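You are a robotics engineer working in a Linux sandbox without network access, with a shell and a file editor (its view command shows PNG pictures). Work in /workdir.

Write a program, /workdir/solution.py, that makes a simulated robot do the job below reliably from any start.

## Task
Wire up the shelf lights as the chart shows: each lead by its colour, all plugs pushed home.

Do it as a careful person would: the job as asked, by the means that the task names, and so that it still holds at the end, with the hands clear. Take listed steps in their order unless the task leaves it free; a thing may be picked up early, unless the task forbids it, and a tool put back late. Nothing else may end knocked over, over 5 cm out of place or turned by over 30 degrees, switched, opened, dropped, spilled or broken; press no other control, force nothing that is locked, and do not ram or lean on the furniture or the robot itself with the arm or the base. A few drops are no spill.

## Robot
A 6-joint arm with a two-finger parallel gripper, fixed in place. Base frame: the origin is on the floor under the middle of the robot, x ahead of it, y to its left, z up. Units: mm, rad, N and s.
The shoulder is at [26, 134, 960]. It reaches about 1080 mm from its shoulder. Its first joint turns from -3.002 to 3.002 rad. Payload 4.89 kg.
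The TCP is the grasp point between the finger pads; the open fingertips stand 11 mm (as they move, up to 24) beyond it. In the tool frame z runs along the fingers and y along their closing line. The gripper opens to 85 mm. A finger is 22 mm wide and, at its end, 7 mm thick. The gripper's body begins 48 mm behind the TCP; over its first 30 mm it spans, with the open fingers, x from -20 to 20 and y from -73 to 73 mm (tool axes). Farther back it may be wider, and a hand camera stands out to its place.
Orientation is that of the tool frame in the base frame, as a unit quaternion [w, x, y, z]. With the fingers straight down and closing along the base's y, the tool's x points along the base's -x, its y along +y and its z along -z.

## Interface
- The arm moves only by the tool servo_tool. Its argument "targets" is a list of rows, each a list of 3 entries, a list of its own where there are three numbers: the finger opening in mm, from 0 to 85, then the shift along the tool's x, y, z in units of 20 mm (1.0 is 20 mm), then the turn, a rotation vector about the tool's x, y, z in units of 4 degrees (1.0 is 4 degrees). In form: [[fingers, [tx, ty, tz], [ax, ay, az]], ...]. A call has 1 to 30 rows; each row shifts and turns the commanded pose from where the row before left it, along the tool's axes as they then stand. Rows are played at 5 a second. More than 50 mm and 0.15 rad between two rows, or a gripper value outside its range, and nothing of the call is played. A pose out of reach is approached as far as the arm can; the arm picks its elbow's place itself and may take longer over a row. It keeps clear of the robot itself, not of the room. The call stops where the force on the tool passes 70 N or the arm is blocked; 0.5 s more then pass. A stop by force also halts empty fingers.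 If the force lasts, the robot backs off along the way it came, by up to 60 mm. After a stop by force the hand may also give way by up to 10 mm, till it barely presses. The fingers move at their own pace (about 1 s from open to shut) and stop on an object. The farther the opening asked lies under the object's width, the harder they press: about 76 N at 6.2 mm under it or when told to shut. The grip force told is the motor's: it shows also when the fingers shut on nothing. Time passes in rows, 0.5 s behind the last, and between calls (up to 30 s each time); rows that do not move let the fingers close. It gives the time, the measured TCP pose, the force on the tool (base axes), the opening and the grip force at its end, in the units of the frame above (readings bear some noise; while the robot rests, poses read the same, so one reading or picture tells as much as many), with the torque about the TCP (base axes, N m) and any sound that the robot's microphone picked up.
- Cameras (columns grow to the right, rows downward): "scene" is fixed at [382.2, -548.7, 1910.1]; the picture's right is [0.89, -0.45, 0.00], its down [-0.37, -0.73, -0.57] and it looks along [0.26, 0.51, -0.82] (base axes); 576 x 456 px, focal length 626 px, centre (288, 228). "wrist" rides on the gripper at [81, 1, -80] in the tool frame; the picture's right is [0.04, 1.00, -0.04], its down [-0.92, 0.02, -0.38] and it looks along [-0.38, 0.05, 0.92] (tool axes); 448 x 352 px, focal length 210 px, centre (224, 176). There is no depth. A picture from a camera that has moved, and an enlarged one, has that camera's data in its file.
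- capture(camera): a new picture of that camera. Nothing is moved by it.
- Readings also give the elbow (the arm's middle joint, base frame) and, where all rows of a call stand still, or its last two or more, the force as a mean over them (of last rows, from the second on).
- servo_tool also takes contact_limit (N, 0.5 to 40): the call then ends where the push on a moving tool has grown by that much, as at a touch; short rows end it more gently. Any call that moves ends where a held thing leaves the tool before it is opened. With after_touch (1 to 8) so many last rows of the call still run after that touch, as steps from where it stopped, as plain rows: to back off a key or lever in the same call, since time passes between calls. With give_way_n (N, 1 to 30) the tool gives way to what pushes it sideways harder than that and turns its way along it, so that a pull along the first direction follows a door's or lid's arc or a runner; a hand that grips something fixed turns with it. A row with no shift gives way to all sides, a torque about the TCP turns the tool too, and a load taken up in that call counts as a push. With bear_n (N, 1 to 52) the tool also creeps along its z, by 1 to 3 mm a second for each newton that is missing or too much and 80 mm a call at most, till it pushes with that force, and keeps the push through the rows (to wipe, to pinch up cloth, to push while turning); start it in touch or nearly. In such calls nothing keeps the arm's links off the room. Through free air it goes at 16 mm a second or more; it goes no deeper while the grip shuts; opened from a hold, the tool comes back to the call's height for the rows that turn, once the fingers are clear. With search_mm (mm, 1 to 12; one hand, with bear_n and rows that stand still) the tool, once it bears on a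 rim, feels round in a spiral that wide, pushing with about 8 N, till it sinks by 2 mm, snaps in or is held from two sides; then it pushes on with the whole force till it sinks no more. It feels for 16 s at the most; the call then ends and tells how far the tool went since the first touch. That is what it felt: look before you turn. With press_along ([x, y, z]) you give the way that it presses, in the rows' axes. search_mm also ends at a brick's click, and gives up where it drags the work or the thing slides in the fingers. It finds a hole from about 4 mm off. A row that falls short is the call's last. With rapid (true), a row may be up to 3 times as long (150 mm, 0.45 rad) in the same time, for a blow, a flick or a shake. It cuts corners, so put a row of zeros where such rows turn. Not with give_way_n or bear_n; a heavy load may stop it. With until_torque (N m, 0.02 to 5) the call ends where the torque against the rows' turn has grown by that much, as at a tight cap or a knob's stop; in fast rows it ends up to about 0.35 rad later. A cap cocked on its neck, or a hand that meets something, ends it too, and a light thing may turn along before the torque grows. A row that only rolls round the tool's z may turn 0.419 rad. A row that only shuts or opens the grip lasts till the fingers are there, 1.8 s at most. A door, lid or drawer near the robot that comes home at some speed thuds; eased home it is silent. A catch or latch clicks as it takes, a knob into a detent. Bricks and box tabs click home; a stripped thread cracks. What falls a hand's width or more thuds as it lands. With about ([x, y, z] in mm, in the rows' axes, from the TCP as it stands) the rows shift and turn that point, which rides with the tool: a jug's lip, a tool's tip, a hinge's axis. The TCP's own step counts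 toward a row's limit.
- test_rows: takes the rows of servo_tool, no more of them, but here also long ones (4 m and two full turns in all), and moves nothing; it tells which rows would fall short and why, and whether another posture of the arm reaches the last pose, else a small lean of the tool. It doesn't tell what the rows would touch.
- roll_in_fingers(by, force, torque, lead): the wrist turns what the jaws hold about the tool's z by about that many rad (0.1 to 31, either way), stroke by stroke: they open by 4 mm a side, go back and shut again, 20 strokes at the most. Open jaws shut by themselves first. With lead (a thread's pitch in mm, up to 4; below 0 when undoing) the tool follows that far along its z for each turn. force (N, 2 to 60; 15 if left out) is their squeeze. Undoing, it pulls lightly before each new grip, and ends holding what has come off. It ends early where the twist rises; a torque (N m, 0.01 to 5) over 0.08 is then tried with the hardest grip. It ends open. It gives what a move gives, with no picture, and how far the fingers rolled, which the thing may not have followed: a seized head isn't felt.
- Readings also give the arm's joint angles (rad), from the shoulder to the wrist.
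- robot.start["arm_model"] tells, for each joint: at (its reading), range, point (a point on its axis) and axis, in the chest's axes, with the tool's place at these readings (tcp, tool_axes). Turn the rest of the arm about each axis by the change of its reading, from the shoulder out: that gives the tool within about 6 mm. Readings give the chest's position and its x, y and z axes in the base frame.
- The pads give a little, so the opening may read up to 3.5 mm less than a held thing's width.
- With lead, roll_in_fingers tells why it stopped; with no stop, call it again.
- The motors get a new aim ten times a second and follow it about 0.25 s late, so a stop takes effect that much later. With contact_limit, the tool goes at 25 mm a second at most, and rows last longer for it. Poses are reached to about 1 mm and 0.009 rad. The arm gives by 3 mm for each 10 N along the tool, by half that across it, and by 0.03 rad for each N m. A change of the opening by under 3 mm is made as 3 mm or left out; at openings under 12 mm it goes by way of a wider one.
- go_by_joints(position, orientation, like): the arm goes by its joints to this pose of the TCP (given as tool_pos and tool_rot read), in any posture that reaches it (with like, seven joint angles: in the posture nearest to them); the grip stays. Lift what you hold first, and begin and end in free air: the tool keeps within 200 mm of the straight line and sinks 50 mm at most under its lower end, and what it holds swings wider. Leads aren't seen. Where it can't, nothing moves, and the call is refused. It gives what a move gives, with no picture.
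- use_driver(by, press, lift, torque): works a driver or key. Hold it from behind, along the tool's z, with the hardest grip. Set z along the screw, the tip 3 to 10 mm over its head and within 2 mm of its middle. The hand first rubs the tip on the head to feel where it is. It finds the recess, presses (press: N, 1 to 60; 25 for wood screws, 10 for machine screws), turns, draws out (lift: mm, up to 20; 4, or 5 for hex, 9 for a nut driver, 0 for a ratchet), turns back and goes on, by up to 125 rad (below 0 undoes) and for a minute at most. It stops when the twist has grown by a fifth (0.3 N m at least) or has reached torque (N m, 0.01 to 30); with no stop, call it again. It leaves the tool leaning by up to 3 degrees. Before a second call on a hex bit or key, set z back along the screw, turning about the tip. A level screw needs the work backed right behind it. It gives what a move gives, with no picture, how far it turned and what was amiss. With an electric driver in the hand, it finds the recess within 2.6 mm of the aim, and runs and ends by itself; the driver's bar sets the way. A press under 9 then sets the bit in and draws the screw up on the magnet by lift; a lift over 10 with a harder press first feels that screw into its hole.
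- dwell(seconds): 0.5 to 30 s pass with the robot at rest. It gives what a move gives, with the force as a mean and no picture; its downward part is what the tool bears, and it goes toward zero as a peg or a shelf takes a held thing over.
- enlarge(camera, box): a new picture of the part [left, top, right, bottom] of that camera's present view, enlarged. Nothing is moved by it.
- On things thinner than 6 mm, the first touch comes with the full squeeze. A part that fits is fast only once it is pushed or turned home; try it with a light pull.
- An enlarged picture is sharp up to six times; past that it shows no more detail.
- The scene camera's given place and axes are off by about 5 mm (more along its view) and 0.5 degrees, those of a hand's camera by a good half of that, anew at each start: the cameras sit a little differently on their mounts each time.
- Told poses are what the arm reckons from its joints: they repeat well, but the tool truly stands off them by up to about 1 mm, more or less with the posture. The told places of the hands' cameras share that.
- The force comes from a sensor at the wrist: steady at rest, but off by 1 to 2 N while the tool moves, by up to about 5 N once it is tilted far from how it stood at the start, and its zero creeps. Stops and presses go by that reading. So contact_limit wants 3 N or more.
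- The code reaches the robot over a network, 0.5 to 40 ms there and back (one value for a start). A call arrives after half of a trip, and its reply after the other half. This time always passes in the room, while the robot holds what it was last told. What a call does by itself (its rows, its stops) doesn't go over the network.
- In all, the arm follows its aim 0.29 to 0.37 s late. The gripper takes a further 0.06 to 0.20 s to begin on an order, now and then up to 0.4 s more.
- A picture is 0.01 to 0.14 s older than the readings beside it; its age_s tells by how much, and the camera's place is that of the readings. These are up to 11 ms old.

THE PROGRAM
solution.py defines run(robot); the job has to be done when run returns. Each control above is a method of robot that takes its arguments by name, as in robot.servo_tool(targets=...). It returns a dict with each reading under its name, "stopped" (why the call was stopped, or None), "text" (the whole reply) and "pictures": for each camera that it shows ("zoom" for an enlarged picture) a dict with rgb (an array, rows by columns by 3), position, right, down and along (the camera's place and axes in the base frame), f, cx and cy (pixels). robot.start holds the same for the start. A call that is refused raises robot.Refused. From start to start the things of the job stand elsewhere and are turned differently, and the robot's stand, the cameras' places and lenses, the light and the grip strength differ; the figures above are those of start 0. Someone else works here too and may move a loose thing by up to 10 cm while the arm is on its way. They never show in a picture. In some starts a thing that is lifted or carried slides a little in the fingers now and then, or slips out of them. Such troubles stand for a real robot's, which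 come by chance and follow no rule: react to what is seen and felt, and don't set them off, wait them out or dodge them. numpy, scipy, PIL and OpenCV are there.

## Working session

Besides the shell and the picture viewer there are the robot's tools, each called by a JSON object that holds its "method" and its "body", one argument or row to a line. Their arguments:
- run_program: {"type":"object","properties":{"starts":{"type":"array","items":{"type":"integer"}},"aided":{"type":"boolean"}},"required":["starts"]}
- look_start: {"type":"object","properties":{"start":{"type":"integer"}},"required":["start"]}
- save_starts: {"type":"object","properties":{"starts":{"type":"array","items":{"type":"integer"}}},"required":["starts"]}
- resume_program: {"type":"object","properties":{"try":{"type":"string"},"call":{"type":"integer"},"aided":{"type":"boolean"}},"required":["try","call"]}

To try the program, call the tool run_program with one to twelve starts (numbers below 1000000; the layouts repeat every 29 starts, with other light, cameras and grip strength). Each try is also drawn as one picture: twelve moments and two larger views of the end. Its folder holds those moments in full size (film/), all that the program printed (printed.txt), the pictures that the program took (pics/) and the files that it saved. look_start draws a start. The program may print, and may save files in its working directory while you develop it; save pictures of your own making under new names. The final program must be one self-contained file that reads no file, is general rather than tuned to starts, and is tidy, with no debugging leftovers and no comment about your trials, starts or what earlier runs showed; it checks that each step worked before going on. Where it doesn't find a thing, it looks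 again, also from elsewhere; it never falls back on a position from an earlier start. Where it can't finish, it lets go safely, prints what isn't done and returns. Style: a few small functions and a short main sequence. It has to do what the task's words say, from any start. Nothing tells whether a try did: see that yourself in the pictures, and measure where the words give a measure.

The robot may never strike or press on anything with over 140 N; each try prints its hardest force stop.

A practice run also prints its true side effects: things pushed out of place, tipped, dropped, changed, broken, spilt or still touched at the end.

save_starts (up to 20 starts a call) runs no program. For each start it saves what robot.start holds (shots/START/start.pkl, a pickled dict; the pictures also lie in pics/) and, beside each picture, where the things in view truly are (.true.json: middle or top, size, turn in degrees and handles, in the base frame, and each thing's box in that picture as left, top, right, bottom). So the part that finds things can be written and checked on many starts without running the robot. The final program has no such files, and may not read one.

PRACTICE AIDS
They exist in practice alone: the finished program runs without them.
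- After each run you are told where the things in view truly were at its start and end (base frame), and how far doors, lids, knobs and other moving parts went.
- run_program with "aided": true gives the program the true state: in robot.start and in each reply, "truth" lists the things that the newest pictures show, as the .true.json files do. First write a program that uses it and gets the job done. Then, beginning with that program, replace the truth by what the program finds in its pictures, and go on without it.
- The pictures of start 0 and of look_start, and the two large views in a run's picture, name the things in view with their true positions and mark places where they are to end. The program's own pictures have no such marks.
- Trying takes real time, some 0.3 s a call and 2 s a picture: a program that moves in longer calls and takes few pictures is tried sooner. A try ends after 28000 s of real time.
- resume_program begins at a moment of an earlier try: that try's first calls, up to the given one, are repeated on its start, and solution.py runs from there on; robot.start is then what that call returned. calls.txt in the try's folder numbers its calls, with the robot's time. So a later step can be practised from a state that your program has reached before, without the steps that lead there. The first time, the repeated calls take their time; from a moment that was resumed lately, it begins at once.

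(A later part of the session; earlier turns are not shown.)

```bash
cd /workdir && cat src/a_base.py && cat src/b_survey.py
```

```text
"""Wire the shelf lights: find the sockets, then pick up each plug and push it home."""
from dataclasses import dataclass, replace
from itertools import product

import cv2
import numpy as np
from scipy import ndimage
from scipy.optimize import least_squares
from scipy.spatial.transform import Rotation

UP = np.array([0.0, 0.0, 1.0])


def unit(v):
    return v / np.linalg.norm(v, axis=-1, keepdims=True)


def heading(yaw):
    return np.array([np.cos(yaw), np.sin(yaw), 0.0])


def wrap(angle, near=0.0):
    return near + (angle - near + np.pi) % (2 * np.pi) - np.pi


def tool_axes(angles):
    """Fingers down, facing along yaw, rolled about that heading and pitched forward."""
    yaw, pitch, roll = angles
    return Rotation.from_euler("ZXY", [yaw, roll, -pitch]).as_matrix() * [-1, 1, -1]


class Arm:
    """Moves the tool in a level frame of choice; orientations are (yaw, pitch, roll)."""

    def __init__(self, robot):
        self.robot, self.opening, self.reply, self.heard_snap = robot, 85.0, robot.start, False
        self.shoulder = np.add(robot.start["chest position"], robot.start["arm_model"]["point"][0])
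        self.set_frame(np.zeros(3), 0.0)

    def set_frame(self, origin, yaw):
        self.origin, self.frame = origin, Rotation.from_euler("z", yaw).as_matrix()
        self.note(self.reply)

    def note(self, reply):
        self.reply, self.width = reply, reply["grip_width"]
        self.pos = (reply["tool_pos"] - self.origin) @ self.frame
        self.force = reply["wrist_force"] @ self.frame
        self.axes = self.frame.T @ Rotation.from_quat(np.roll(reply["tool_rot"], -1)).as_matrix()
        yaw, roll, pitch = Rotation.from_matrix(self.axes * [-1, 1, -1]).as_euler("ZXY")
        self.angles = self.unwound(self.pos, (yaw, -pitch, roll))

    def posture(self, pos, angles):
        """For a pose: the arm's bearing, its stretch and the cosine of its last joint's angle."""
        axes = tool_axes(angles)
        wrist = pos - 242 * axes[:, 2] - (self.shoulder - self.origin) @ self.frame
        bearing = np.arctan2(wrist[1], wrist[0]) - np.arcsin(min(1, 134 / np.hypot(*wrist[:2])))
        across = heading(bearing + np.pi / 2)
        link = unit(np.cross(axes[:, 2], across))
        return bearing, np.linalg.norm(wrist - 100 * link - 134 * across), -axes[:, 0] @ link

    def reaches(self, pos, angles):
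        _, stretch, twist = self.posture(pos, angles)
        return 200 < stretch < 803 and twist > np.cos(2.9)

    def unwound(self, pos, angles):
        return np.array([wrap(angles[0], self.posture(pos, angles)[0]), *angles[1:]])

    def drawn_in(self, pos, angles):
        bearing, stretch, _ = self.posture(pos, angles)
        return pos - max(0, stretch - 810) * heading(bearing)

    def rows(self, pos, angles, step):
        """Servo rows along a straight line, which bows inward where the arm is too short for it."""
        shift, twist = pos - self.pos, self.unwound(pos, angles) - self.angles
        length = np.linalg.norm(shift)
        shares = np.linspace(0, 1, int(max(length / step, length / 45 + np.linalg.norm(twist) / 0.12)) + 2)
        axes = [tool_axes(self.angles + twist * share) for share in shares]
        places = [self.drawn_in(self.pos + shift * share, self.angles + twist * share) for share in shares[1:]]
        return [[self.opening, list(a.T @ move / 20), list(Rotation.from_matrix(a.T @ b).as_rotvec(degrees=True) / 4)]
                for a, b, move in zip(axes, axes[1:], np.diff([self.pos, *places], axis=0))]

    def move(self, pos, angles=None, step=40.0, rest=2, **options):
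        """Go to the pose; False if something stopped the move."""
        rows = self.rows(pos, self.angles if angles is None else angles, step)
        rows += [[self.opening, [0, 0, 0], [0, 0, 0]]] * rest
        for i in range(0, len(rows), 30):
            self.note(self.robot.servo_tool(targets=rows[i:i + 30], **options))
            self.heard_snap |= "snap" in self.reply["text"].partition("heard:")[2].split("\n")[0]
            if self.reply["stopped"]:
                return False
        return True

    def grip(self, opening):
        self.opening = float(opening)
        self.move(self.pos)


@dataclass
class View:
    """A wrist picture; the columns of axes are its right, down and along."""
    rgb: np.ndarray
    pos: np.ndarray
    axes: np.ndarray
    f: float
    centre: np.ndarray

    def corrected(self, error):
        return replace(self, pos=self.pos + self.axes @ error[:3],
                       axes=self.axes @ Rotation.from_rotvec(error[3:] / 1000).as_matrix())

    def in_frame(self, origin, frame):
        return replace(self, pos=(self.pos - origin) @ frame, axes=frame.T @ self.axes)

    def project(self, points):
        local = (points - self.pos) @ self.axes
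        return self.centre + self.f * local[..., :2] / np.maximum(local[..., 2:], 1)

    def on_level(self, pixels, z):
        ray = (pixels - self.centre) / self.f @ self.axes[:, :2].T + self.axes[:, 2]
        return self.pos + ray * (z - self.pos[2]) / ray[..., 2:]

    def sample(self, points, image=None):
        return cv2.remap(self.rgb if image is None else image, self.project(points).astype(np.float32), None,
                         cv2.INTER_LINEAR, borderMode=cv2.BORDER_REPLICATE)


def view_of(picture):
    axes = np.column_stack([picture[name] for name in ("right", "down", "along")])
    return View(picture["rgb"], np.array(picture["position"]), axes, picture["f"],
                np.array([picture["cx"], picture["cy"]]) - 0.5)


class Camera:
    def __init__(self, robot, arm):
        self.robot, self.arm, self.error = robot, arm, np.zeros(6)
        self.mount = view_of(robot.start["pictures"]["wrist"]).in_frame(arm.pos, arm.axes)
        self.size = np.array(self.mount.rgb.shape[1::-1])

    def aim(self, target, distance, *choices):
        """Put the target amid what the fingers leave free, in the first orientation that is in reach."""
        sight = self.mount.pos + distance * np.array([-0.2, 0, 0.98])
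        poses = [(target - tool_axes(angles) @ sight, angles) for angles in choices]
        self.arm.move(*next((pose for pose in poses if self.arm.reaches(*pose)), poses[-1]))

    def pixels(self, points):
        return self.mount.corrected(self.error).project((points - self.arm.pos) @ self.arm.axes)

    def zoom(self, pixel, times):
        half = self.size / 2 / times
        pixel = np.clip(pixel, half, self.size - half)
        box = [int(round(v)) for v in (*(pixel - half), *(pixel + half))]
        view = view_of(self.robot.enlarge(camera="wrist", box=box)["pictures"]["zoom"])
        return view.corrected(self.error).in_frame(self.arm.origin, self.arm.frame)

    def shows(self, view, points):
        """Which points lie in the picture and not behind the nearly shut fingers."""
        pixels, ray = view.project(points), (points - view.pos) @ self.arm.axes
        ahead, aside = -ray[..., 0] / ray[..., 2], np.abs(ray[..., 1] / ray[..., 2])
        return np.all((pixels > 0) & (pixels < self.size - 1), axis=-1) & (ahead < np.where(aside < 0.45, 0.56, 0.9))


# The sockets from the left: supply out, switch in and out, splitter in and 1 to 3, lamps 1 to 3.
SOCKET_SPACING = np.array([671.0, 582, 538, 446, 398, 356, 314, 200, 100, 0])


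def log_grey(rgb, blur):
    return np.log(cv2.GaussianBlur(rgb.astype(np.float32).mean(axis=2), (0, 0), blur) + 10)


def dark_dots(view, z):
    """Lone dark dots, as points on the level z, and their contrast."""
    grey, contrast = log_grey(view.rgb, 1.2), 0
    for radius in (6, 9):
        ring = cv2.circle(np.zeros((19, 19), np.uint8), (9, 9), radius, 1)
        low, high = cv2.erode(grey, ring), cv2.dilate(grey, ring)
        contrast = np.maximum(contrast, low - grey - 0.7 * (high - low))
    contrast = cv2.GaussianBlur(contrast, (0, 0), 1.5)
    rows, cols = np.nonzero((contrast == ndimage.maximum_filter(contrast, 11)) & (contrast > 0.05))
    return view.on_level(np.column_stack([cols, rows]), z), contrast[rows, cols]


def socket_row(views, z):
    """The sockets of the splitter and the lamps as they appear on the level z, or None."""
    dots, contrast = (np.concatenate(part) for part in zip(*(dark_dots(view, z) for view in views)))
    best, best_score = None, 0
    for first in dots:
        for last in dots:
            length = np.linalg.norm(first - last)
            if first[1] - last[1] < 0.7 * length or not 280 < length < 700:
                continue
            row = last + np.outer(SOCKET_SPACING[3:] / SOCKET_SPACING[3], first - last)
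            gaps = np.linalg.norm(row[:, None] - dots, axis=2)
            hit = gaps.min(axis=1) < 0.012 * length
            score = contrast[gaps.argmin(axis=1)[hit]].sum()
            if hit.sum() >= 6 and score > best_score:
                best, best_score = row, score
    return best


def sight_row(camera, target, distance, angles):
    camera.aim(target, distance, angles)
    row = camera.pixels(target)[1]
    views = [camera.zoom([column, row], 2) for column in (0, camera.size[0])]
    return views[0].pos, socket_row(views, target[2])


def find_sockets(robot, camera):
    """Search for the sockets from place to place; each time two sightings agree, give their rough places."""
    scene = view_of(robot.start["pictures"]["scene"])
    middle = scene.on_level(scene.centre, robot.start["chest position"][2] - 180)
    for shift in ((100, -70), (100, -200), (100, 60), (200, -100), (20, -100), (180, 40), (180, -240)):
        eye, row = sight_row(camera, middle + [*shift, 0], 370, (0, 0.65, 0))
        if row is None:
            continue
        yaw = np.arctan2(row[-1, 0] - row[0, 0], row[0, 1] - row[-1, 1])
        eye2, row2 = sight_row(camera, row[2], 340, (yaw - 0.4, 0.85, 0))
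        if row2 is None:
            continue
        rays, rays2 = (row - eye) / (row - eye)[:, 2:], (row2 - eye2) / (row2 - eye2)[:, 2:]
        rise = np.sum((row2 - row) * (rays - rays2)) / np.sum((rays - rays2) ** 2)
        row, row2 = row + rise * rays, row2 + rise * rays2
        if np.abs(row - row2).max() < 10:
            yield row2[-1] + np.outer(SOCKET_SPACING / SOCKET_SPACING[3], row2[0] - row2[-1])


def socket_pixel(view, guess, left):
    """The pixel of the socket's round rim near the guess, or None."""
    steps = np.arange(-110, 111) * 0.125
    grid = guess + steps[None, :, None] * left + steps[:, None, None] * UP
    slope = np.array(np.gradient(log_grey(view.sample(grid), 1.2)))
    slope /= np.linalg.norm(slope, axis=0) + 0.015
    offset = np.mgrid[-32:33, -32:33]
    distance = np.linalg.norm(offset, axis=0) + 1e-9
    score = 0
    for radius in range(21, 28):
        ring = np.exp(-(distance - radius) ** 2 / 2)
        score = np.maximum(score, sum(cv2.filter2D(s, -1, o / distance * ring / ring.sum())
                                      for s, o in zip(slope, offset)))
    return view.project(grid.reshape(-1, 3)[score.argmax()]) if score.max() > 0.55 else None


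def adjust(sightings, sockets):
    """Fit the camera's mounting error and the sockets, which lie in a level line, to the sightings."""
    def misfit(x):
        points = sockets + x[6:].reshape(-1, 3)
        forward = np.cross(unit(points[0] - points[-1]), UP)
        spread = points - points.mean(axis=0)
        seen = [(view.corrected(x[:6]).project(points[i]) - pixel) * np.linalg.norm(points[i] - view.pos) / view.f
                for i, view, pixel in sightings]
        return np.concatenate([*seen, spread @ UP, spread @ forward, 0.08 * x[:3], 0.04 * x[3:6], 0.005 * x[6:]])

    fit = least_squares(misfit, np.zeros(6 + sockets.size), loss="soft_l1", f_scale=0.3)
    good = np.linalg.norm(fit.fun[:2 * len(sightings)].reshape(-1, 2), axis=1) < 1
    counts = np.bincount([s[0] for s, ok in zip(sightings, good) if ok], minlength=len(sockets))
    print('\nBA',fit.x[:6],counts,len(good)-good.sum(),np.median(abs(fit.fun[:2*len(good)])),abs(fit.x[6:]).reshape(-1,3).max(0)) #DEV
    return fit.x[:6], sockets + fit.x[6:].reshape(-1, 3), counts


def measure_sockets(camera, sockets):
    """Look at every socket from several sides; this also calibrates the camera."""
    left = unit(sockets[0] - sockets[-1])
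    yaw = np.arctan2(-left[0], left[1])
    sightings = []
    for index, turn, pitch in ((4, 0, 0.85), (1, 0.5, 0.4), (1, 0, 0.85), (1, -0.4, 0.7), (4, -0.9, 0.35),
                               (5, 0, 0.25), (5, 0.9, 0.35), (8, -0.6, 0.5), (8, 0, 0.85), (9, 0.4, 0.5)):
        camera.aim(sockets[index], 190, (yaw + turn, pitch, 0))
        for i, (socket, pixel) in enumerate(zip(sockets, camera.pixels(sockets))):
            if np.linalg.norm(socket - sockets[index]) < 170 and np.all((pixel > 12) & (pixel < camera.size - 12)):
                view = camera.zoom(pixel, 6)
                found = socket_pixel(view, socket, left)
                if found is not None:
                    sightings.append((i, view, found))
    error, sockets, counts = adjust(sightings, sockets)
    if counts.min() < 1 or counts.sum() < 18:
        return None
    camera.error = error
    return sockets
```

```bash
cd /workdir && cat src/d_plan.py
```

```text
class Bench:
    """What is known of the job: the sockets, which hold a plug, which snapped, and the grips tried."""

    def __init__(self, arm, camera, sockets):
        self.arm, self.camera = arm, camera
        self.plugged, self.snapped, self.gaps, self.tried = set(), set(), {}, []
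        self.misses = 0  # overviews in a row that gave no grip
        left = sockets[0] - sockets[-1]
        arm.set_frame(np.array([*sockets[-1, :2], sockets[:, 2].mean() - SOCKET_HEIGHT]), np.arctan2(-left[0], left[1]))
        self.sockets = (sockets - arm.origin) @ arm.frame
        self.edge = self.find_edge()

    def look_down(self, target, distance, times, yaws=(0,), pitch=-0.15):
        self.camera.aim(target, distance, *((yaw, lean, 0) for lean in np.arange(pitch, 0.7, 0.15) for yaw in yaws))
        return self.camera.zoom(self.camera.pixels(target), times)

    def find_edge(self):
        """The x of the table's front edge: the strongest line along the rail."""
        view = self.look_down(np.array([-200.0, 250, 0]), 330, 1.3)
        grid = Map((-290, 80), (-120, 420), 0, 1.0).grid
        picture = np.log(view.sample(grid) + 10.0)
        change = np.linalg.norm(picture[6:] - picture[:-6], axis=2)
        return grid[3 + ndimage.gaussian_filter1d(np.percentile(change, 40, axis=1), 2).argmax(), 0, 0]

    def at_edge(self, pos, margin=15):
        return pos[0] < self.edge + margin or pos[1] < MAP_ENDS[0] + margin

    def paint(self, seen, view):
        behind = seen.grid + (view.pos - seen.grid) * (BOX_HEIGHT - seen.grid[..., 2:]) / view.pos[2]
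        free = (seen.x > self.edge + 3) & ~by_rail(seen.grid, 1) & ~by_rail(behind, 0)
        seen.add(view, free & self.camera.shows(view, seen.grid))

    def overview(self):
        """A map of the table before the rail; after misses it is taken from other places."""
        seen = Map((self.edge, MAP_ENDS[0]), (70, MAP_ENDS[1]), 5, 1.0)
        stations = [-20, 215, 450, 690] if self.misses % 2 == 0 else [-130, 100, 330, 570, 740]
        for y in stations[::1 if self.arm.pos[1] < 330 else -1]:
            self.paint(seen, self.look_down(np.array([-125.0 + 20 * (self.misses % 3), y, 0]), 340, 1.45))
        return seen

    def close_up(self, pos, *orientation):
        seen = Map(pos - 60, pos + 60, pos[2], 0.5)
        self.paint(seen, self.look_down(pos, 200, 2.4, *orientation))
        return seen

    def open_sockets(self, colour):
        return [index for index in LEADS[colour] if index not in self.plugged]

    def anchors(self, colour):
        return [self.sockets[index] for index in LEADS[colour] if index in self.plugged]

    def queue(self):
        """The leads still to be plugged in, a half-done one first."""
        return sorted((c for c in LEADS if self.open_sockets(c)), key=lambda c: len(self.open_sockets(c)))

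    def earlier(self, colour):
        """The leads that are plugged in before this one."""
        return set(LEADS) - set(self.queue()[self.queue().index(colour):])


OPENING = 20.0
CARRY_HEIGHT = 50.0
HARDEST_PUSH = 57.0
PITCHES = (0, 0.12, 0.24, 0.36, 0.48)
FINGERTIPS = patch((-11, 11), (OPENING / 2, OPENING / 2 + 7), 1.75) + 24 * UP
# Points on the underside of the hand in the tool frame: fingertips, fingers, knuckles and camera.
HAND = np.concatenate([FINGERTIPS, patch((-11, 11), (23, 23), 2) + 14 * UP, patch((-20, 20), (0, 24), 8) - 14 * UP,
                       patch((-14, 14), (40, 40), 7) - 20 * UP, patch((-14, 14), (44, 44), 7) - 27 * UP,
                       patch((62, 110), (0, 24), 8) - 64 * UP])


@dataclass
class Grip:
    """A way to take a lead: at its plug, or at its cable so far behind the plug."""
    colour: str
    spot: Spot
    behind: float
    pos: np.ndarray
    angles: tuple
    firm: bool
    cost: float
    leading: bool = True


def obstacle_heights(bench, seen, colour):
    """How high the other leads stand over the map. After misses the hand may brush a finished loop aside."""
    heights = np.zeros(seen.x.shape)
    for other in set(LEADS) - {colour}:
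        layer = seen.layers[other]
        thick = ndimage.maximum_filter(cv2.GaussianBlur(layer, (0, 0), 4 / seen.cell), int(13 / seen.cell)) > 0.8
        yields = bench.misses > 1 and not bench.open_sockets(other)
        height = 0 if yields else np.where(thick, 2 * PLUG_RADIUS, CABLE)
        for anchor in bench.anchors(other):
            height = np.maximum(height, np.interp(apart(seen.grid, anchor), (30, 35) if yields else (50, 130), (42, 0)))
        heights = np.maximum(heights, height * (layer > 0.6))
    return heights


def loop_heights(bench, seen, colours):
    """How high these leads will stand over the map once they are plugged in."""
    loops = np.zeros(seen.x.shape, np.uint8)
    for colour in colours:
        first, second = bench.sockets[list(LEADS[colour])] - seen.grid[0, 0]
        cv2.ellipse(loops, (((first[1] + second[1]) / 2, first[0]), (abs(first[1] - second[1]), 2 * LOOP_DEPTH), 0), 1, 14)
    return loops * np.interp(-seen.x, (50, 115), (42, CABLE))


def free_room(bench, seen, colour):
    """The distance from each point of the map to another lead, the rail or the table's edge."""
    others = np.maximum.reduce([layer for other, layer in seen.layers.items() if other != colour])
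    taken = ndimage.binary_opening(others > 0.6) | by_rail(seen.grid, 35) | (seen.x < bench.edge + 20)
    return ndimage.distance_transform_edt(~taken & np.isfinite(seen.range)) * seen.cell


def grip_position(spot, angles):
    """The TCP's place with the fingertips on the table round the spot, clear of a plug's front."""
    axes, ahead = tool_axes(angles), heading(angles[0])
    tips = FINGERTIPS @ axes.T
    pos = spot.pos + ahead * (BODY_HALF - 3.5 - (tips @ ahead).max())
    upward = np.cross(ahead, axes[:, 1])
    return pos + upward * (-tips[:, 2].min() - pos[2]) / upward[2]


def socket_angles(bench, index, pitch):
    """The orientation in which a plug held at this pitch reaches the socket, or None."""
    held = (grip_position(Spot(PLUG_RADIUS * UP, 0), (0, pitch, 0)) - PLUG_RADIUS * UP) @ tool_axes((0, pitch, 0))
    choices = [(0, pitch, roll) for roll in (0, 0.12, 0.24, 0.36)]
    return next((a for a in choices if bench.arm.reaches(bench.sockets[index] - [8, 0, 0] + tool_axes(a) @ held, a)), None)


def plan_grip(bench, seen, heights, colour, spot, behind=0.0):
    """The best way to take the lead at this spot, or None. Only a firm grip will do for plugging in."""
    crossed = seen.read(heights, spot.pos + turned(patch((-14, 12), (0, 3)), spot.yaw)).mean() > 0.3
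    if crossed or spot.score < 0.6 or spot.pos[0] < bench.edge + 8 or 0 < behind < 40:
        return None
    grips, rolls = [], [0] if behind else [0, 0.08, -0.08, 0.16, -0.16, 0.24, -0.24]
    for flip, pitch, roll in product((0, np.pi), PITCHES[:4] if behind else PITCHES, rolls):
        angles = (spot.yaw + flip, pitch, roll)
        pos = grip_position(spot, angles)
        hand = pos + HAND @ tool_axes(angles).T
        tall = np.where(hand[:, 0] > 70, 300, BOX_HEIGHT + CABLE) * by_rail(hand, 2)
        rest = (np.maximum(seen.read(heights, hand), tall) - hand[:, 2]).max()
        if rest + 17 * abs(roll) > (0.5 if behind else CABLE + 0.2) or not bench.arm.reaches(pos + 25 * UP, angles):
            continue
        firm = not (behind or flip or abs(roll) > 0.1) and \
            socket_angles(bench, bench.open_sockets(colour)[0], pitch) is not None
        cost = (not firm) + 0.7 * (rest > 0.5) + (2 if behind else 0.5) * pitch + 2 * abs(roll) + 0.05 * flip
        grips.append(Grip(colour, spot, behind, pos, angles, firm, cost))
    return min(grips, key=lambda grip: grip.cost, default=None)


def hidden_end(bench, seen, colour, known):
    """Like a loose end, for one whose plug is not made out: it begins farthest from the known end."""
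    labels, _ = ndimage.label((seen.layers[colour] > 0.5) & ~by_rail(seen.grid, 30))
    points = seen.grid[(labels > 0) & (np.bincount(labels.flat)[labels] > 120)]
    points = points[np.all([apart(points, end) < LENGTHS[colour] for end in known], axis=0)].reshape(-1, 3)
    if not len(points):
        return []
    origin = known[0] if known else points.mean(axis=0)
    far = points[apart(points, origin).argmax()]
    tip, back = (points[apart(points, far) < reach].mean(axis=0) for reach in (6, 25))
    last = trace_cable(seen, colour, Spot(tip, np.arctan2(back[1] - tip[1], back[0] - tip[0])))[:12][-1]
    cable = trace_cable(seen, colour, Spot(last.pos, last.yaw + np.pi))
    hanging = np.clip(LENGTHS[colour] - max(apart(last.pos, origin), 6 * len(cable)), 30, 130)
    unseen = hanging if bench.at_edge(last.pos) else 10
    return [(spot, unseen + 6 * i) for i, spot in enumerate(cable[:30])]


def loose_ends(bench, seen, colour):
    """For each loose end, the leading one first: its spots and how far they lie behind the plug."""
    anchors, ends = bench.anchors(colour), []
    plugs = [plug for plug in find_plugs(seen, colour)
             if all(45 < apart(plug.pos, anchor) < LENGTHS[colour] + 20 for anchor in anchors)][:2 - len(anchors)]
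    for plug in plugs:
        cable = trace_cable(seen, colour, Spot(plug.pos - 24 * heading(plug.yaw), plug.yaw))
        ends.append([(plug, 0.0)] + [(spot, 24.0 + 6 * i) for i, spot in enumerate(cable[:36])])
    if len(plugs) + len(anchors) < 2:
        ends.append(hidden_end(bench, seen, colour, anchors + [plug.pos for plug in plugs]))
    first, second = bench.sockets[list(LEADS[colour]), 1]
    return sorted(filter(None, ends),
                  key=lambda end: (not bench.at_edge(end[0][0].pos), end[0][0].pos[1] * (second - first)))


def study(bench):
    """An overview, with a closer look at each end of the next lead that it leaves in doubt."""
    seen = bench.overview()
    for (spot, behind), *_ in loose_ends(bench, seen, bench.queue()[0]):
        if behind or spot.score < 0.72:
            print('   closer', spot.pos.round(), round(spot.score, 2), round(behind)) #DEV
            bench.paint(seen, bench.look_down(spot.pos, 200, 2.4))
    return seen


def lead_grips(bench, seen, colour, ends):
    """All ways to take this lead now. Its trailing plug may not be carried back past a plugged lead."""
    heights = obstacle_heights(bench, seen, colour)
    goal, taken = bench.sockets[bench.open_sockets(colour)[0], 1], bench.sockets[list(bench.plugged), 1]
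    for end in ends:
        for grip in filter(None, (plan_grip(bench, seen, heights, colour, *place) for place in end)):
            if end is not ends[0]:
                barred = np.any((taken - goal) * (taken - grip.spot.pos[1]) < 0)
                grip = replace(grip, leading=False, firm=grip.firm and not barred, cost=grip.cost + 2.2 + 2 * barred)
            grip.cost += 1.5 * any(grip.behind and apart(grip.pos, anchor) < 130 for anchor in bench.anchors(colour))
            grip.cost += sum(1.2 for old in bench.tried if (old.colour, old.firm) == (colour, grip.firm)
                             and np.linalg.norm(old.spot.pos - grip.spot.pos) < 20)
            yield grip


def drag_route(bench, seen, grip):
    """Places and yaws for a lead's first plug that leave its second one in free room, not beyond a plugged lead."""
    first, second = bench.sockets[list(LEADS[grip.colour]), 1]
    way, length = np.sign(first - second), LENGTHS[grip.colour]
    slack = length - 48 - np.hypot(seen.x, seen.y - first)
    turning = first + way * (15 + 3 * np.maximum(slack, 0))
    score = np.minimum(free_room(bench, seen, grip.colour), 38) - np.maximum(0.15 * slack, -slack)
    for y in bench.sockets[list(bench.plugged), 1]:
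        score -= 30 * (way * (second - y) > 0) * (way * (seen.y - y) < 35)
    score[(way * (seen.y - first) > 0) | (turning > bench.sockets[0, 1] + 20) | (turning < -110)] = -np.inf
    best = np.unravel_index(score.argmax(), score.shape)
    lane, end = np.clip(seen.x[best] + 25, bench.edge + 85, -65), turning[best]
    start = grip.spot.pos[1] + way * min(80, 0.4 * way * (end - grip.spot.pos[1]))
    print('   tail aim', seen.grid[best], score[best].round(), 'end', end) #DEV
    stops = ((start, length / 3), (end - way * 30, length / 3), (end, CARRY_HEIGHT))
    return [(np.array([lane, y, z]), way * 1.45) for y, z in stops if way * (y - grip.spot.pos[1]) > 20]


def safe_places(bench, seen, grip):
    """Where the gripped spot can go without pulling on a plugged end or pushing a loose one off the table."""
    places = seen.grid[25:int(-bench.edge) - 55:10, 150:-150:10].reshape(-1, 3)
    moves, travel = places - grip.spot.pos, apart(places, grip.spot.pos)
    rest = LENGTHS[grip.colour] - grip.behind
    safe = (0.8 * grip.behind < travel) & (travel < 320)
    if (seen.layers[grip.colour][seen.x < bench.edge + 12] > 0.6).sum() > 12:
        safe &= (moves[:, 0] > -5) | (places[:, 0] > -70)
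    if bench.anchors(grip.colour):
        return places[safe & (apart(places, bench.anchors(grip.colour)[0]) < rest - 25)]
    rearward = -np.sign(np.sin(grip.spot.yaw))
    rear = places[:, 1] + rearward * rest
    return places[safe & ((rearward * moves[:, 1] < 5) | ((MAP_ENDS[0] + 25 < rear) & (rear < MAP_ENDS[1] + 25)))]


def clear_places(bench, seen, grip, loops):
    """Places and yaws to put the gripped spot down so that its plug lies free and stays there, the best first."""
    spot, anchors, options = grip.spot, bench.anchors(grip.colour), []
    finished = sum((seen.layers[c] for c in LEADS if not bench.open_sockets(c)), np.zeros(seen.x.shape))
    room = np.minimum(free_room(bench, seen, grip.colour), ndimage.distance_transform_edt(loops == 0) + 5)
    for place in safe_places(bench, seen, grip):
        back = spot.pos - place
        snags = seen.read(finished, np.linspace(spot.pos, place, 100)).max() > 0.6
        effort = 0.06 * apart(spot.pos, place) + 20 * snags + (not grip.leading) * 0.3 * abs(place[0] - 0.6 * bench.edge)
        for yaw in [np.arctan2(back[1], back[0])] if grip.behind else spot.yaw + np.linspace(-1, 1, 5):
            plug, bend = place + grip.behind * heading(yaw), abs(wrap(yaw - spot.yaw))
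            here, ahead = seen.read(room, np.array([plug, plug + 35 * len(anchors) * heading(yaw)]))
            overhang = max(0, bench.edge + 30 - place[0] + 90 * np.cos(yaw))
            spring = sum(max(0, 0.76 * LENGTHS[grip.colour] - apart(plug, anchor)) for anchor in anchors)
            if bend < 1.4:
                options.append((effort + 4 * bend + 0.2 * overhang + 0.3 * spring - min(32, here, ahead + 12), place, yaw))
    return [option[1:] for option in sorted(options, key=lambda option: option[0])]


def aside_pose(bench, seen, grip):
    """A place and orientation for the gripped spot from which its plug can be taken firmly, or None."""
    loops = loop_heights(bench, seen, bench.earlier(grip.colour))
    for heights, (place, yaw) in product((loops, 0 * loops), clear_places(bench, seen, grip, loops)):
        angles = (grip.angles[0] + yaw - grip.spot.yaw, grip.angles[1], 0)
        place = np.array([*place[:2], 16 if grip.behind else 30])
        plug = Spot(np.array([*(place + grip.behind * heading(yaw))[:2], PLUG_RADIUS]), yaw)
        again = bench.arm.reaches(place + 20 * UP, angles) and plan_grip(bench, seen, heights, grip.colour, plug)
        if again and again.firm:
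            return place, angles
    return None


def gets_covered(bench, seen, colour, plug):
    """Whether the rail or the next lead's loop will keep the fingers from this plug."""
    heights = loop_heights(bench, seen, bench.earlier(bench.queue()[1]))
    return plan_grip(bench, seen, heights, colour, plug) is None


def choose_grip(bench, seen):
    """The next grip: first a plug that would be covered, then the next lead. Poor ones wait for more misses."""
    grips = []
    for rank, colour in enumerate(bench.queue()):
        ends = loose_ends(bench, seen, colour)
        urgent = rank and ends and gets_covered(bench, seen, colour, ends[0][0][0]) \
            and sum(old.colour == colour for old in bench.tried) < 4
        grips += [replace(grip, firm=False, cost=grip.cost - 3) if urgent and grip.leading else
                  replace(grip, cost=grip.cost + rank + 5 * bool(rank)) for grip in lead_grips(bench, seen, colour, ends)]
    grips = sorted((grip for grip in grips if grip.cost < 3 + 3 * bench.misses), key=lambda grip: grip.cost)
    return next((grip for grip in grips if grip.firm or aside_pose(bench, seen, grip)), None)
```

```bash
cd /workdir && cat src/e_act.py; cat build.sh; cat hx.py; cat t8.py
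```

```text
def tip_height(arm):
    return arm.pos[2] + (FINGERTIPS @ arm.axes[2]).min()


def rise(arm, height, **options):
    """Draw the hand up along its fingers' plane till the fingertips are at this height."""
    upward = np.cross(heading(arm.angles[0]), arm.axes[:, 1])
    return arm.move(arm.pos + upward * max(0, height - tip_height(arm)) / upward[2], step=12, rest=0, **options)


def let_go(arm):
    """Open and lift the hand clear. A loop that hangs on the fingers is slackened till it slides off."""
    if arm.opening != OPENING:
        arm.grip(OPENING)
    for limit in range(6, 22, 2):
        if rise(arm, 130, contact_limit=limit):
            break
        arm.move(arm.pos + [np.clip(-55 - arm.pos[0], 0, 20), 0, 0], step=5, contact_limit=6)


def feel_table(bench, seen):
    """Touch a bare place of the table and count heights from there."""
    arm = bench.arm
    room = np.minimum(free_room(bench, seen, None), 35) - 0.04 * np.abs(seen.y - 250)
    place = seen.grid.reshape(-1, 3)[room.argmax()]
    arm.move(place + 45 * UP, (0, 0, 0))
    touched = not arm.move(place + 5 * UP, step=2.5, contact_limit=4)
    print('table', tip_height(arm).round(1), 'edge', bench.edge) #DEV
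    if touched and abs(tip_height(arm)) < 3:
        bench.sockets -= tip_height(arm) * UP
        arm.origin += tip_height(arm) * UP
        arm.note(arm.reply)
    let_go(arm)


def recheck(bench, grip):
    """Plan the grip anew from close by; None if the lead is no longer there."""
    colour, yaw = grip.colour, grip.spot.yaw
    pos = np.array([*grip.spot.pos[:2], CABLE / 2 if grip.behind else PLUG_RADIUS])
    seen = bench.close_up(pos, (grip.angles[0], 0))
    if grip.behind:
        spot = fit_outline(seen, colour, CABLE_OUTLINE, pos, yaw + np.linspace(-0.3, 0.3, 5), 4)
        spots = [fit_outline(seen, colour, CABLE_OUTLINE, s.pos, [s.yaw], 1) for s in trace_cable(seen, colour, spot)[:6]]
    else:
        spots = [plug for plug in find_plugs(seen, colour) if np.linalg.norm(plug.pos - pos) < 25][:1]
    show('close', seen, spots) #DEV
    heights = obstacle_heights(bench, seen, colour)
    grips = (plan_grip(bench, seen, heights, colour, spot, grip.behind + 6 * i) for i, spot in enumerate(spots))
    return next(filter(None, grips), None)


def holds(arm, grip):
    return 0.6 < arm.width < 8 if grip.behind else 10.5 < arm.width < 15


def take(arm, grip):
    """Feel down to the table and shut the fingers. Gives the gripped spot in the tool frame, or None."""
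    upward = np.cross(heading(grip.angles[0]), tool_axes(grip.angles)[:, 1])
    arm.move(grip.pos + 70 * upward, grip.angles, rest=0)
    arm.move(grip.pos + 28 * upward, grip.angles, step=5, contact_limit=5)
    arm.move(grip.pos - 4 * upward, grip.angles, step=2.5, contact_limit=4)
    height = tip_height(arm)
    print('   touch', height.round(1), 'off', (arm.pos - grip.pos).round(1), end=' ') #DEV
    if height > (2.5 if grip.behind else 6):
        return None
    arm.grip(0)
    print('width', arm.width) #DEV
    if not holds(arm, grip):
        return None
    grip.firm &= height < 2.2
    return (np.array([*grip.spot.pos[:2], min(height, 1.5) + arm.width / 2]) - arm.pos) @ arm.axes * [1, 0, 1]


def carry(arm, held, place, angles):
    """Bring the held spot to the place; False if the lead caught on something or slipped out."""
    return arm.move(place - tool_axes(angles) @ held, angles, step=10, rest=0, contact_limit=6)


def put_down(arm):
    if arm.width > 0.6:
        arm.move(arm.pos - (tip_height(arm) - 2) * UP, step=5, contact_limit=4)
    let_go(arm)


def move_aside(bench, seen, grip, held):
    """Carry the lead to a better place. A hanging plug is first lifted over the table's edge."""
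    pose = aside_pose(bench, seen, grip)
    hangs = bench.at_edge(grip.spot.pos + grip.behind * heading(grip.spot.yaw), 0)
    if pose: print('   aside', pose[0], np.round(pose[1][0] - grip.angles[0] + grip.spot.yaw, 2), 'hangs' * bool(hangs)) #DEV
    if pose and rise(bench.arm, 60 if hangs else pose[0][2] - 4, contact_limit=6):
        carry(bench.arm, held, *pose)


def force_step(arm, force):
    """A small shift toward pushing into the socket with this force, and not sideways."""
    return np.clip((arm.force + [force, 0, 0]) / [4, 8, 8], -4, 3)


def gap_to(bench, index, held):
    return bench.sockets[index, 0] - BODY_HALF - (bench.arm.pos + bench.arm.axes @ held)[0]


def push_home(bench, index, held):
    """Push harder step by step till the plug snaps in, then ease off. One that jams is rocked about its pin."""
    arm, socket = bench.arm, bench.sockets[index]
    rocking = [] if index in bench.snapped else 4 * [0.05] + 6 * [-0.05] + 2 * [0.05]
    for tilt in 7 * [0] + rocking:
        if not arm.heard_snap:
            angles = arm.angles + [0, tilt, 0]
            shift = np.minimum(force_step(arm, HARDEST_PUSH), [gap_to(bench, index, held) + 2, 3, 3])
            arm.move(socket + tool_axes(angles) @ ((arm.pos - socket) @ arm.axes) + shift, angles, step=1.5)
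            print('      press', arm.heard_snap, round(gap_to(bench, index, held), 1), arm.force.round(1), arm.width, round(arm.angles[1], 2)) #DEV
    if arm.heard_snap:
        bench.snapped.add(index)
    for _ in range(10):
        if arm.force[0] < -7:
            arm.move(arm.pos + force_step(arm, 0), step=1.5)


def insert(bench, index, held):
    """Put the held plug into the socket before it. False if its pin finds no way in."""
    arm = bench.arm
    arm.heard_snap = False

    def entered():
        return arm.heard_snap or gap_to(bench, index, held) < PIN_LENGTH - 2 or "held from two sides" in arm.reply["text"]

    arm.move(arm.pos + [gap_to(bench, index, held) + 4, 0, 0], step=1.2, contact_limit=24)
    print('   push snap', arm.heard_snap, round(gap_to(bench, index, held), 1), arm.force.round(1), arm.width) #DEV
    if not entered():
        arm.move(arm.pos, bear_n=20, search_mm=5, press_along=list(arm.axes[0]))
        print('   search snap', arm.heard_snap, round(gap_to(bench, index, held), 1), arm.force.round(1), arm.width, arm.reply['stopped']) #DEV
    if not entered():
        return False
    push_home(bench, index, held)
    return True


def plug_in(bench, seen, grip, held):
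    """Carry the firmly held plug to its socket and push it home."""
    arm, index = bench.arm, bench.open_sockets(grip.colour)[0]
    socket, pitch = bench.sockets[index], grip.angles[1]
    angles = socket_angles(bench, index, pitch)
    route = [(np.array([min(grip.spot.pos[0], -60), grip.spot.pos[1], CARRY_HEIGHT]), grip.angles)]
    if not bench.anchors(grip.colour):
        route += [(place, (yaw, pitch, 0)) for place, yaw in drag_route(bench, seen, grip)]
    route += [(np.array([-70, socket[1], CARRY_HEIGHT]), angles), (socket - [34, 0, 0], angles)]
    if not (rise(arm, CARRY_HEIGHT - 10, contact_limit=6)
            and all(carry(arm, held, *pose) and holds(arm, grip) for pose in route)):
        print('   FAILED carry') #DEV
        return
    arm.move(socket - [32, 0, 0] - tool_axes(angles) @ held, angles, contact_limit=6)
    snap_hand(bench, held, 'before') #DEV
    if not (holds(arm, grip) and insert(bench, index, held)):
        snap_hand(bench, held, 'failed') #DEV
        arm.move(arm.pos - [40, 0, 0], step=3)
        outward = np.sign(socket[1] - bench.sockets[list(LEADS[grip.colour]), 1].mean())
        carry(arm, held, socket - [70, 0, 0], (outward * (-1.2 if bench.anchors(grip.colour) else 1.2), pitch, 0))
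        print('   FAILED insert') #DEV
        return
    let_go(arm)
    bench.plugged.add(index)
    confirm(bench, index)


def stands_out(bench, index):
    """How far the plug in this socket is seen to stand out; None if none of its colour is seen."""
    colour = next(colour for colour in LEADS if index in LEADS[colour])
    middle = bench.sockets[index] - [BODY_HALF, 0, 0]
    seen = bench.close_up(middle, (np.pi / 2,), 0.15)
    plug = fit_outline(seen, colour, SEATED_OUTLINE, middle - [3, 0, 0], [0], 4)
    show('seat', seen, [plug]) #DEV
    print('   seat', index, (plug.pos - middle).round(1), round(plug.yaw, 2), round(plug.score, 2)) #DEV
    return middle[0] - plug.pos[0] if plug.score > 0.55 and abs(plug.pos[1] - middle[1]) < 3 else None


def push_again(bench, index):
    """Take the cable right behind the plug and push on the plug's back; False if no lead is there."""
    arm = bench.arm
    angles = next(filter(None, (socket_angles(bench, index, pitch) for pitch in PITCHES)))
    axes = tool_axes(angles)
    held = 17 * UP + (11 / np.cos(angles[1]) + BODY_HALF) * axes[0]
    pos = bench.sockets[index] - [BODY_HALF + 8, 0, 0] - axes @ held
    arm.move(pos - 50 * axes[:, 2], angles)
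    if arm.move(pos, angles, step=5, contact_limit=5):
        arm.grip(0)
    found, arm.heard_snap = arm.width > 0.6, False
    print('   again', index, arm.width) #DEV
    snap_hand(bench, held, 'again') #DEV
    if found and arm.opening == 0:
        push_home(bench, index, held)
    snap_hand(bench, held, 'again') #DEV
    let_go(arm)
    return found


def confirm(bench, index):
    """A plug that snapped in and is seen not to have moved since is home; any other is pushed again."""
    gap = stands_out(bench, index)
    if index in bench.snapped and gap is not None and gap < bench.gaps.setdefault(index, gap) + 1.5:
        return
    bench.gaps.pop(index, None)
    if not push_again(bench, index):
        bench.plugged.discard(index)
        bench.snapped.discard(index)


def handle(bench, seen, planned):
    """Take a lead and either plug it in or lay it where that can be done."""
    arm = bench.arm
    bench.tried.append(planned)
    grip = recheck(bench, planned)
    print('   recheck', grip and (grip.spot.pos.round(1), np.round(grip.angles, 2), round(grip.spot.score, 2), grip.firm)) #DEV
    held = take(arm, grip) if grip else None
    if held is not None: snap_hand(bench, held, 'taken') #DEV
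    if held is None: print('   FAILED take') #DEV
    if held is None:
        let_go(arm)
    elif grip.firm and planned.firm:
        plug_in(bench, seen, grip, held)
    else:
        move_aside(bench, seen, replace(grip, leading=planned.leading), held)
    if arm.opening < OPENING:
        put_down(arm)


def wire_up(bench):
    feel_table(bench, bench.overview())
    for _ in range(60):
        keep(bench, _) #DEV
        seen = study(bench)
        grip = choose_grip(bench, seen)
        show('over', seen, sum((find_plugs(seen, c) for c in LEADS), []), grip) #DEV
        print(_, 't', bench.arm.reply['time'], grip and (grip.colour, grip.spot.pos.round(), round(grip.spot.yaw, 2), round(grip.behind), grip.firm, round(grip.cost, 1))) #DEV
        if grip:
            handle(bench, seen, grip)
        bench.misses = 0 if grip else bench.misses + 1
        if not bench.queue() or bench.misses == 3:
            for index in sorted(bench.plugged):
                confirm(bench, index)
        if not bench.queue() or bench.misses > 4:
            break


def run(robot):
    arm = Arm(robot)
    camera = Camera(robot, arm)
    measured = (measure_sockets(camera, rough) for rough in find_sockets(robot, camera))
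    sockets = next((found for found in measured if found is not None), None)
    if sockets is None:
        print("Not done: the sockets were not found, so no lead is plugged in.")
        return
    arm.grip(OPENING)
    bench = Bench(arm, camera, sockets)
    try:
        wire_up(bench)
    except robot.Refused as refusal:
        print(f"The robot refused a call: {refusal}")
        put_down(arm)
    show('over', bench.overview(), []) #DEV
    arm.move(np.array([-160.0, 330, 250]), (0, 0, 0))
    missing = ", ".join(colour for colour in LEADS if not bench.snapped.issuperset(LEADS[colour]))
    print(f"Not done: a plug has not snapped home on these leads: {missing}." if missing else "All ten plugs are home.")
#!/bin/bash
cd /workdir
if [ "$1" = final ]; then cat src/[a-e]_*.py | grep -v '#DEV' > solution.py; else cat src/[a-e]_*.py dbg.py src/z_dev.py > solution.py; fi
python3 -c "import solution"
import pickle,glob
def harness(pk,index,body):
    d=pickle.load(open(pk,'rb'))
    s=open('hx.txt').read()%(d['pos'].tolist(),d['axes'].tolist(),d['held'].tolist(),index)+body
    open('solution.py','w').write(''.join(open(f).read() for f in sorted(glob.glob('src/[a-e]_*.py')))+"_n=[0]\nnp.set_printoptions(precision=1, suppress=True, linewidth=200, legacy='1.25')\n"+s)

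def resume(R,step,body='    wire_up(bench)\n',steps=60):
    d=pickle.load(open('%s/s%02d.pkl'%(R,step),'rb')); print('call',d['call'])
    src=''.join(open(f).read() for f in sorted(glob.glob('src/[a-e]_*.py'))).replace('    feel_table(bench, bench.overview())\n','').replace('range(60)','range(%d)'%steps)
    open('solution.py','w').write(src+"""
def run(robot):
    import pickle
    d=pickle.loads(%r)
    arm=Arm.__new__(Arm); arm.robot,arm.opening,arm.reply,arm.heard_snap=robot,OPENING,robot.start,False
    arm.shoulder,arm.origin,arm.frame=d['shoulder'],d['origin'],d['frame']; arm.note(robot.start)
    camera=Camera.__new__(Camera); camera.robot,camera.arm,camera.error,camera.mount,camera.size=robot,arm,d['error'],View(**d['mount']),np.array([448,352])
    bench=Bench.__new__(Bench); bench.__dict__.update(d['bench'],arm=arm,camera=camera,tried=[],misses=0)
"""%pickle.dumps(d)+body+"    show('over', bench.overview(), []); print(bench.plugged,bench.snapped)\n"+open('dbg.py').read()+open('src/z_dev.py').read())
from mp import *
from mont import mont
import sys,time
ims=[]
for a in sys.argv[1:]:
    r,ks=a.split(':')
    for k in map(int,ks.split(',')):
        b,m=rebuild('runs/'+r,k)
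        for b.misses in range(5):
            t=time.time(); g=S.choose_grip(b,m)
            if g: break
        print(r,k,b.misses,g and (g.colour,g.spot.pos[:2].round(),round(g.spot.yaw,2),round(g.behind),g.firm,round(g.cost,1)),round(time.time()-t,1),end=' ')
        S.rise=lambda *a,**k:False
        if g and not g.firm: t=time.time(); S.move_aside(b,m,g,17*S.UP); print(round(time.time()-t,1),end=' ')
        else: print()
        im=m.rgb[...,::-1].copy(); im[S.loop_heights(b,m,S.LEADS)>0]//=2; ims.append(im[::-1,::-1][50:].copy())
mont(ims,'v/a.png',2,0.7)
```

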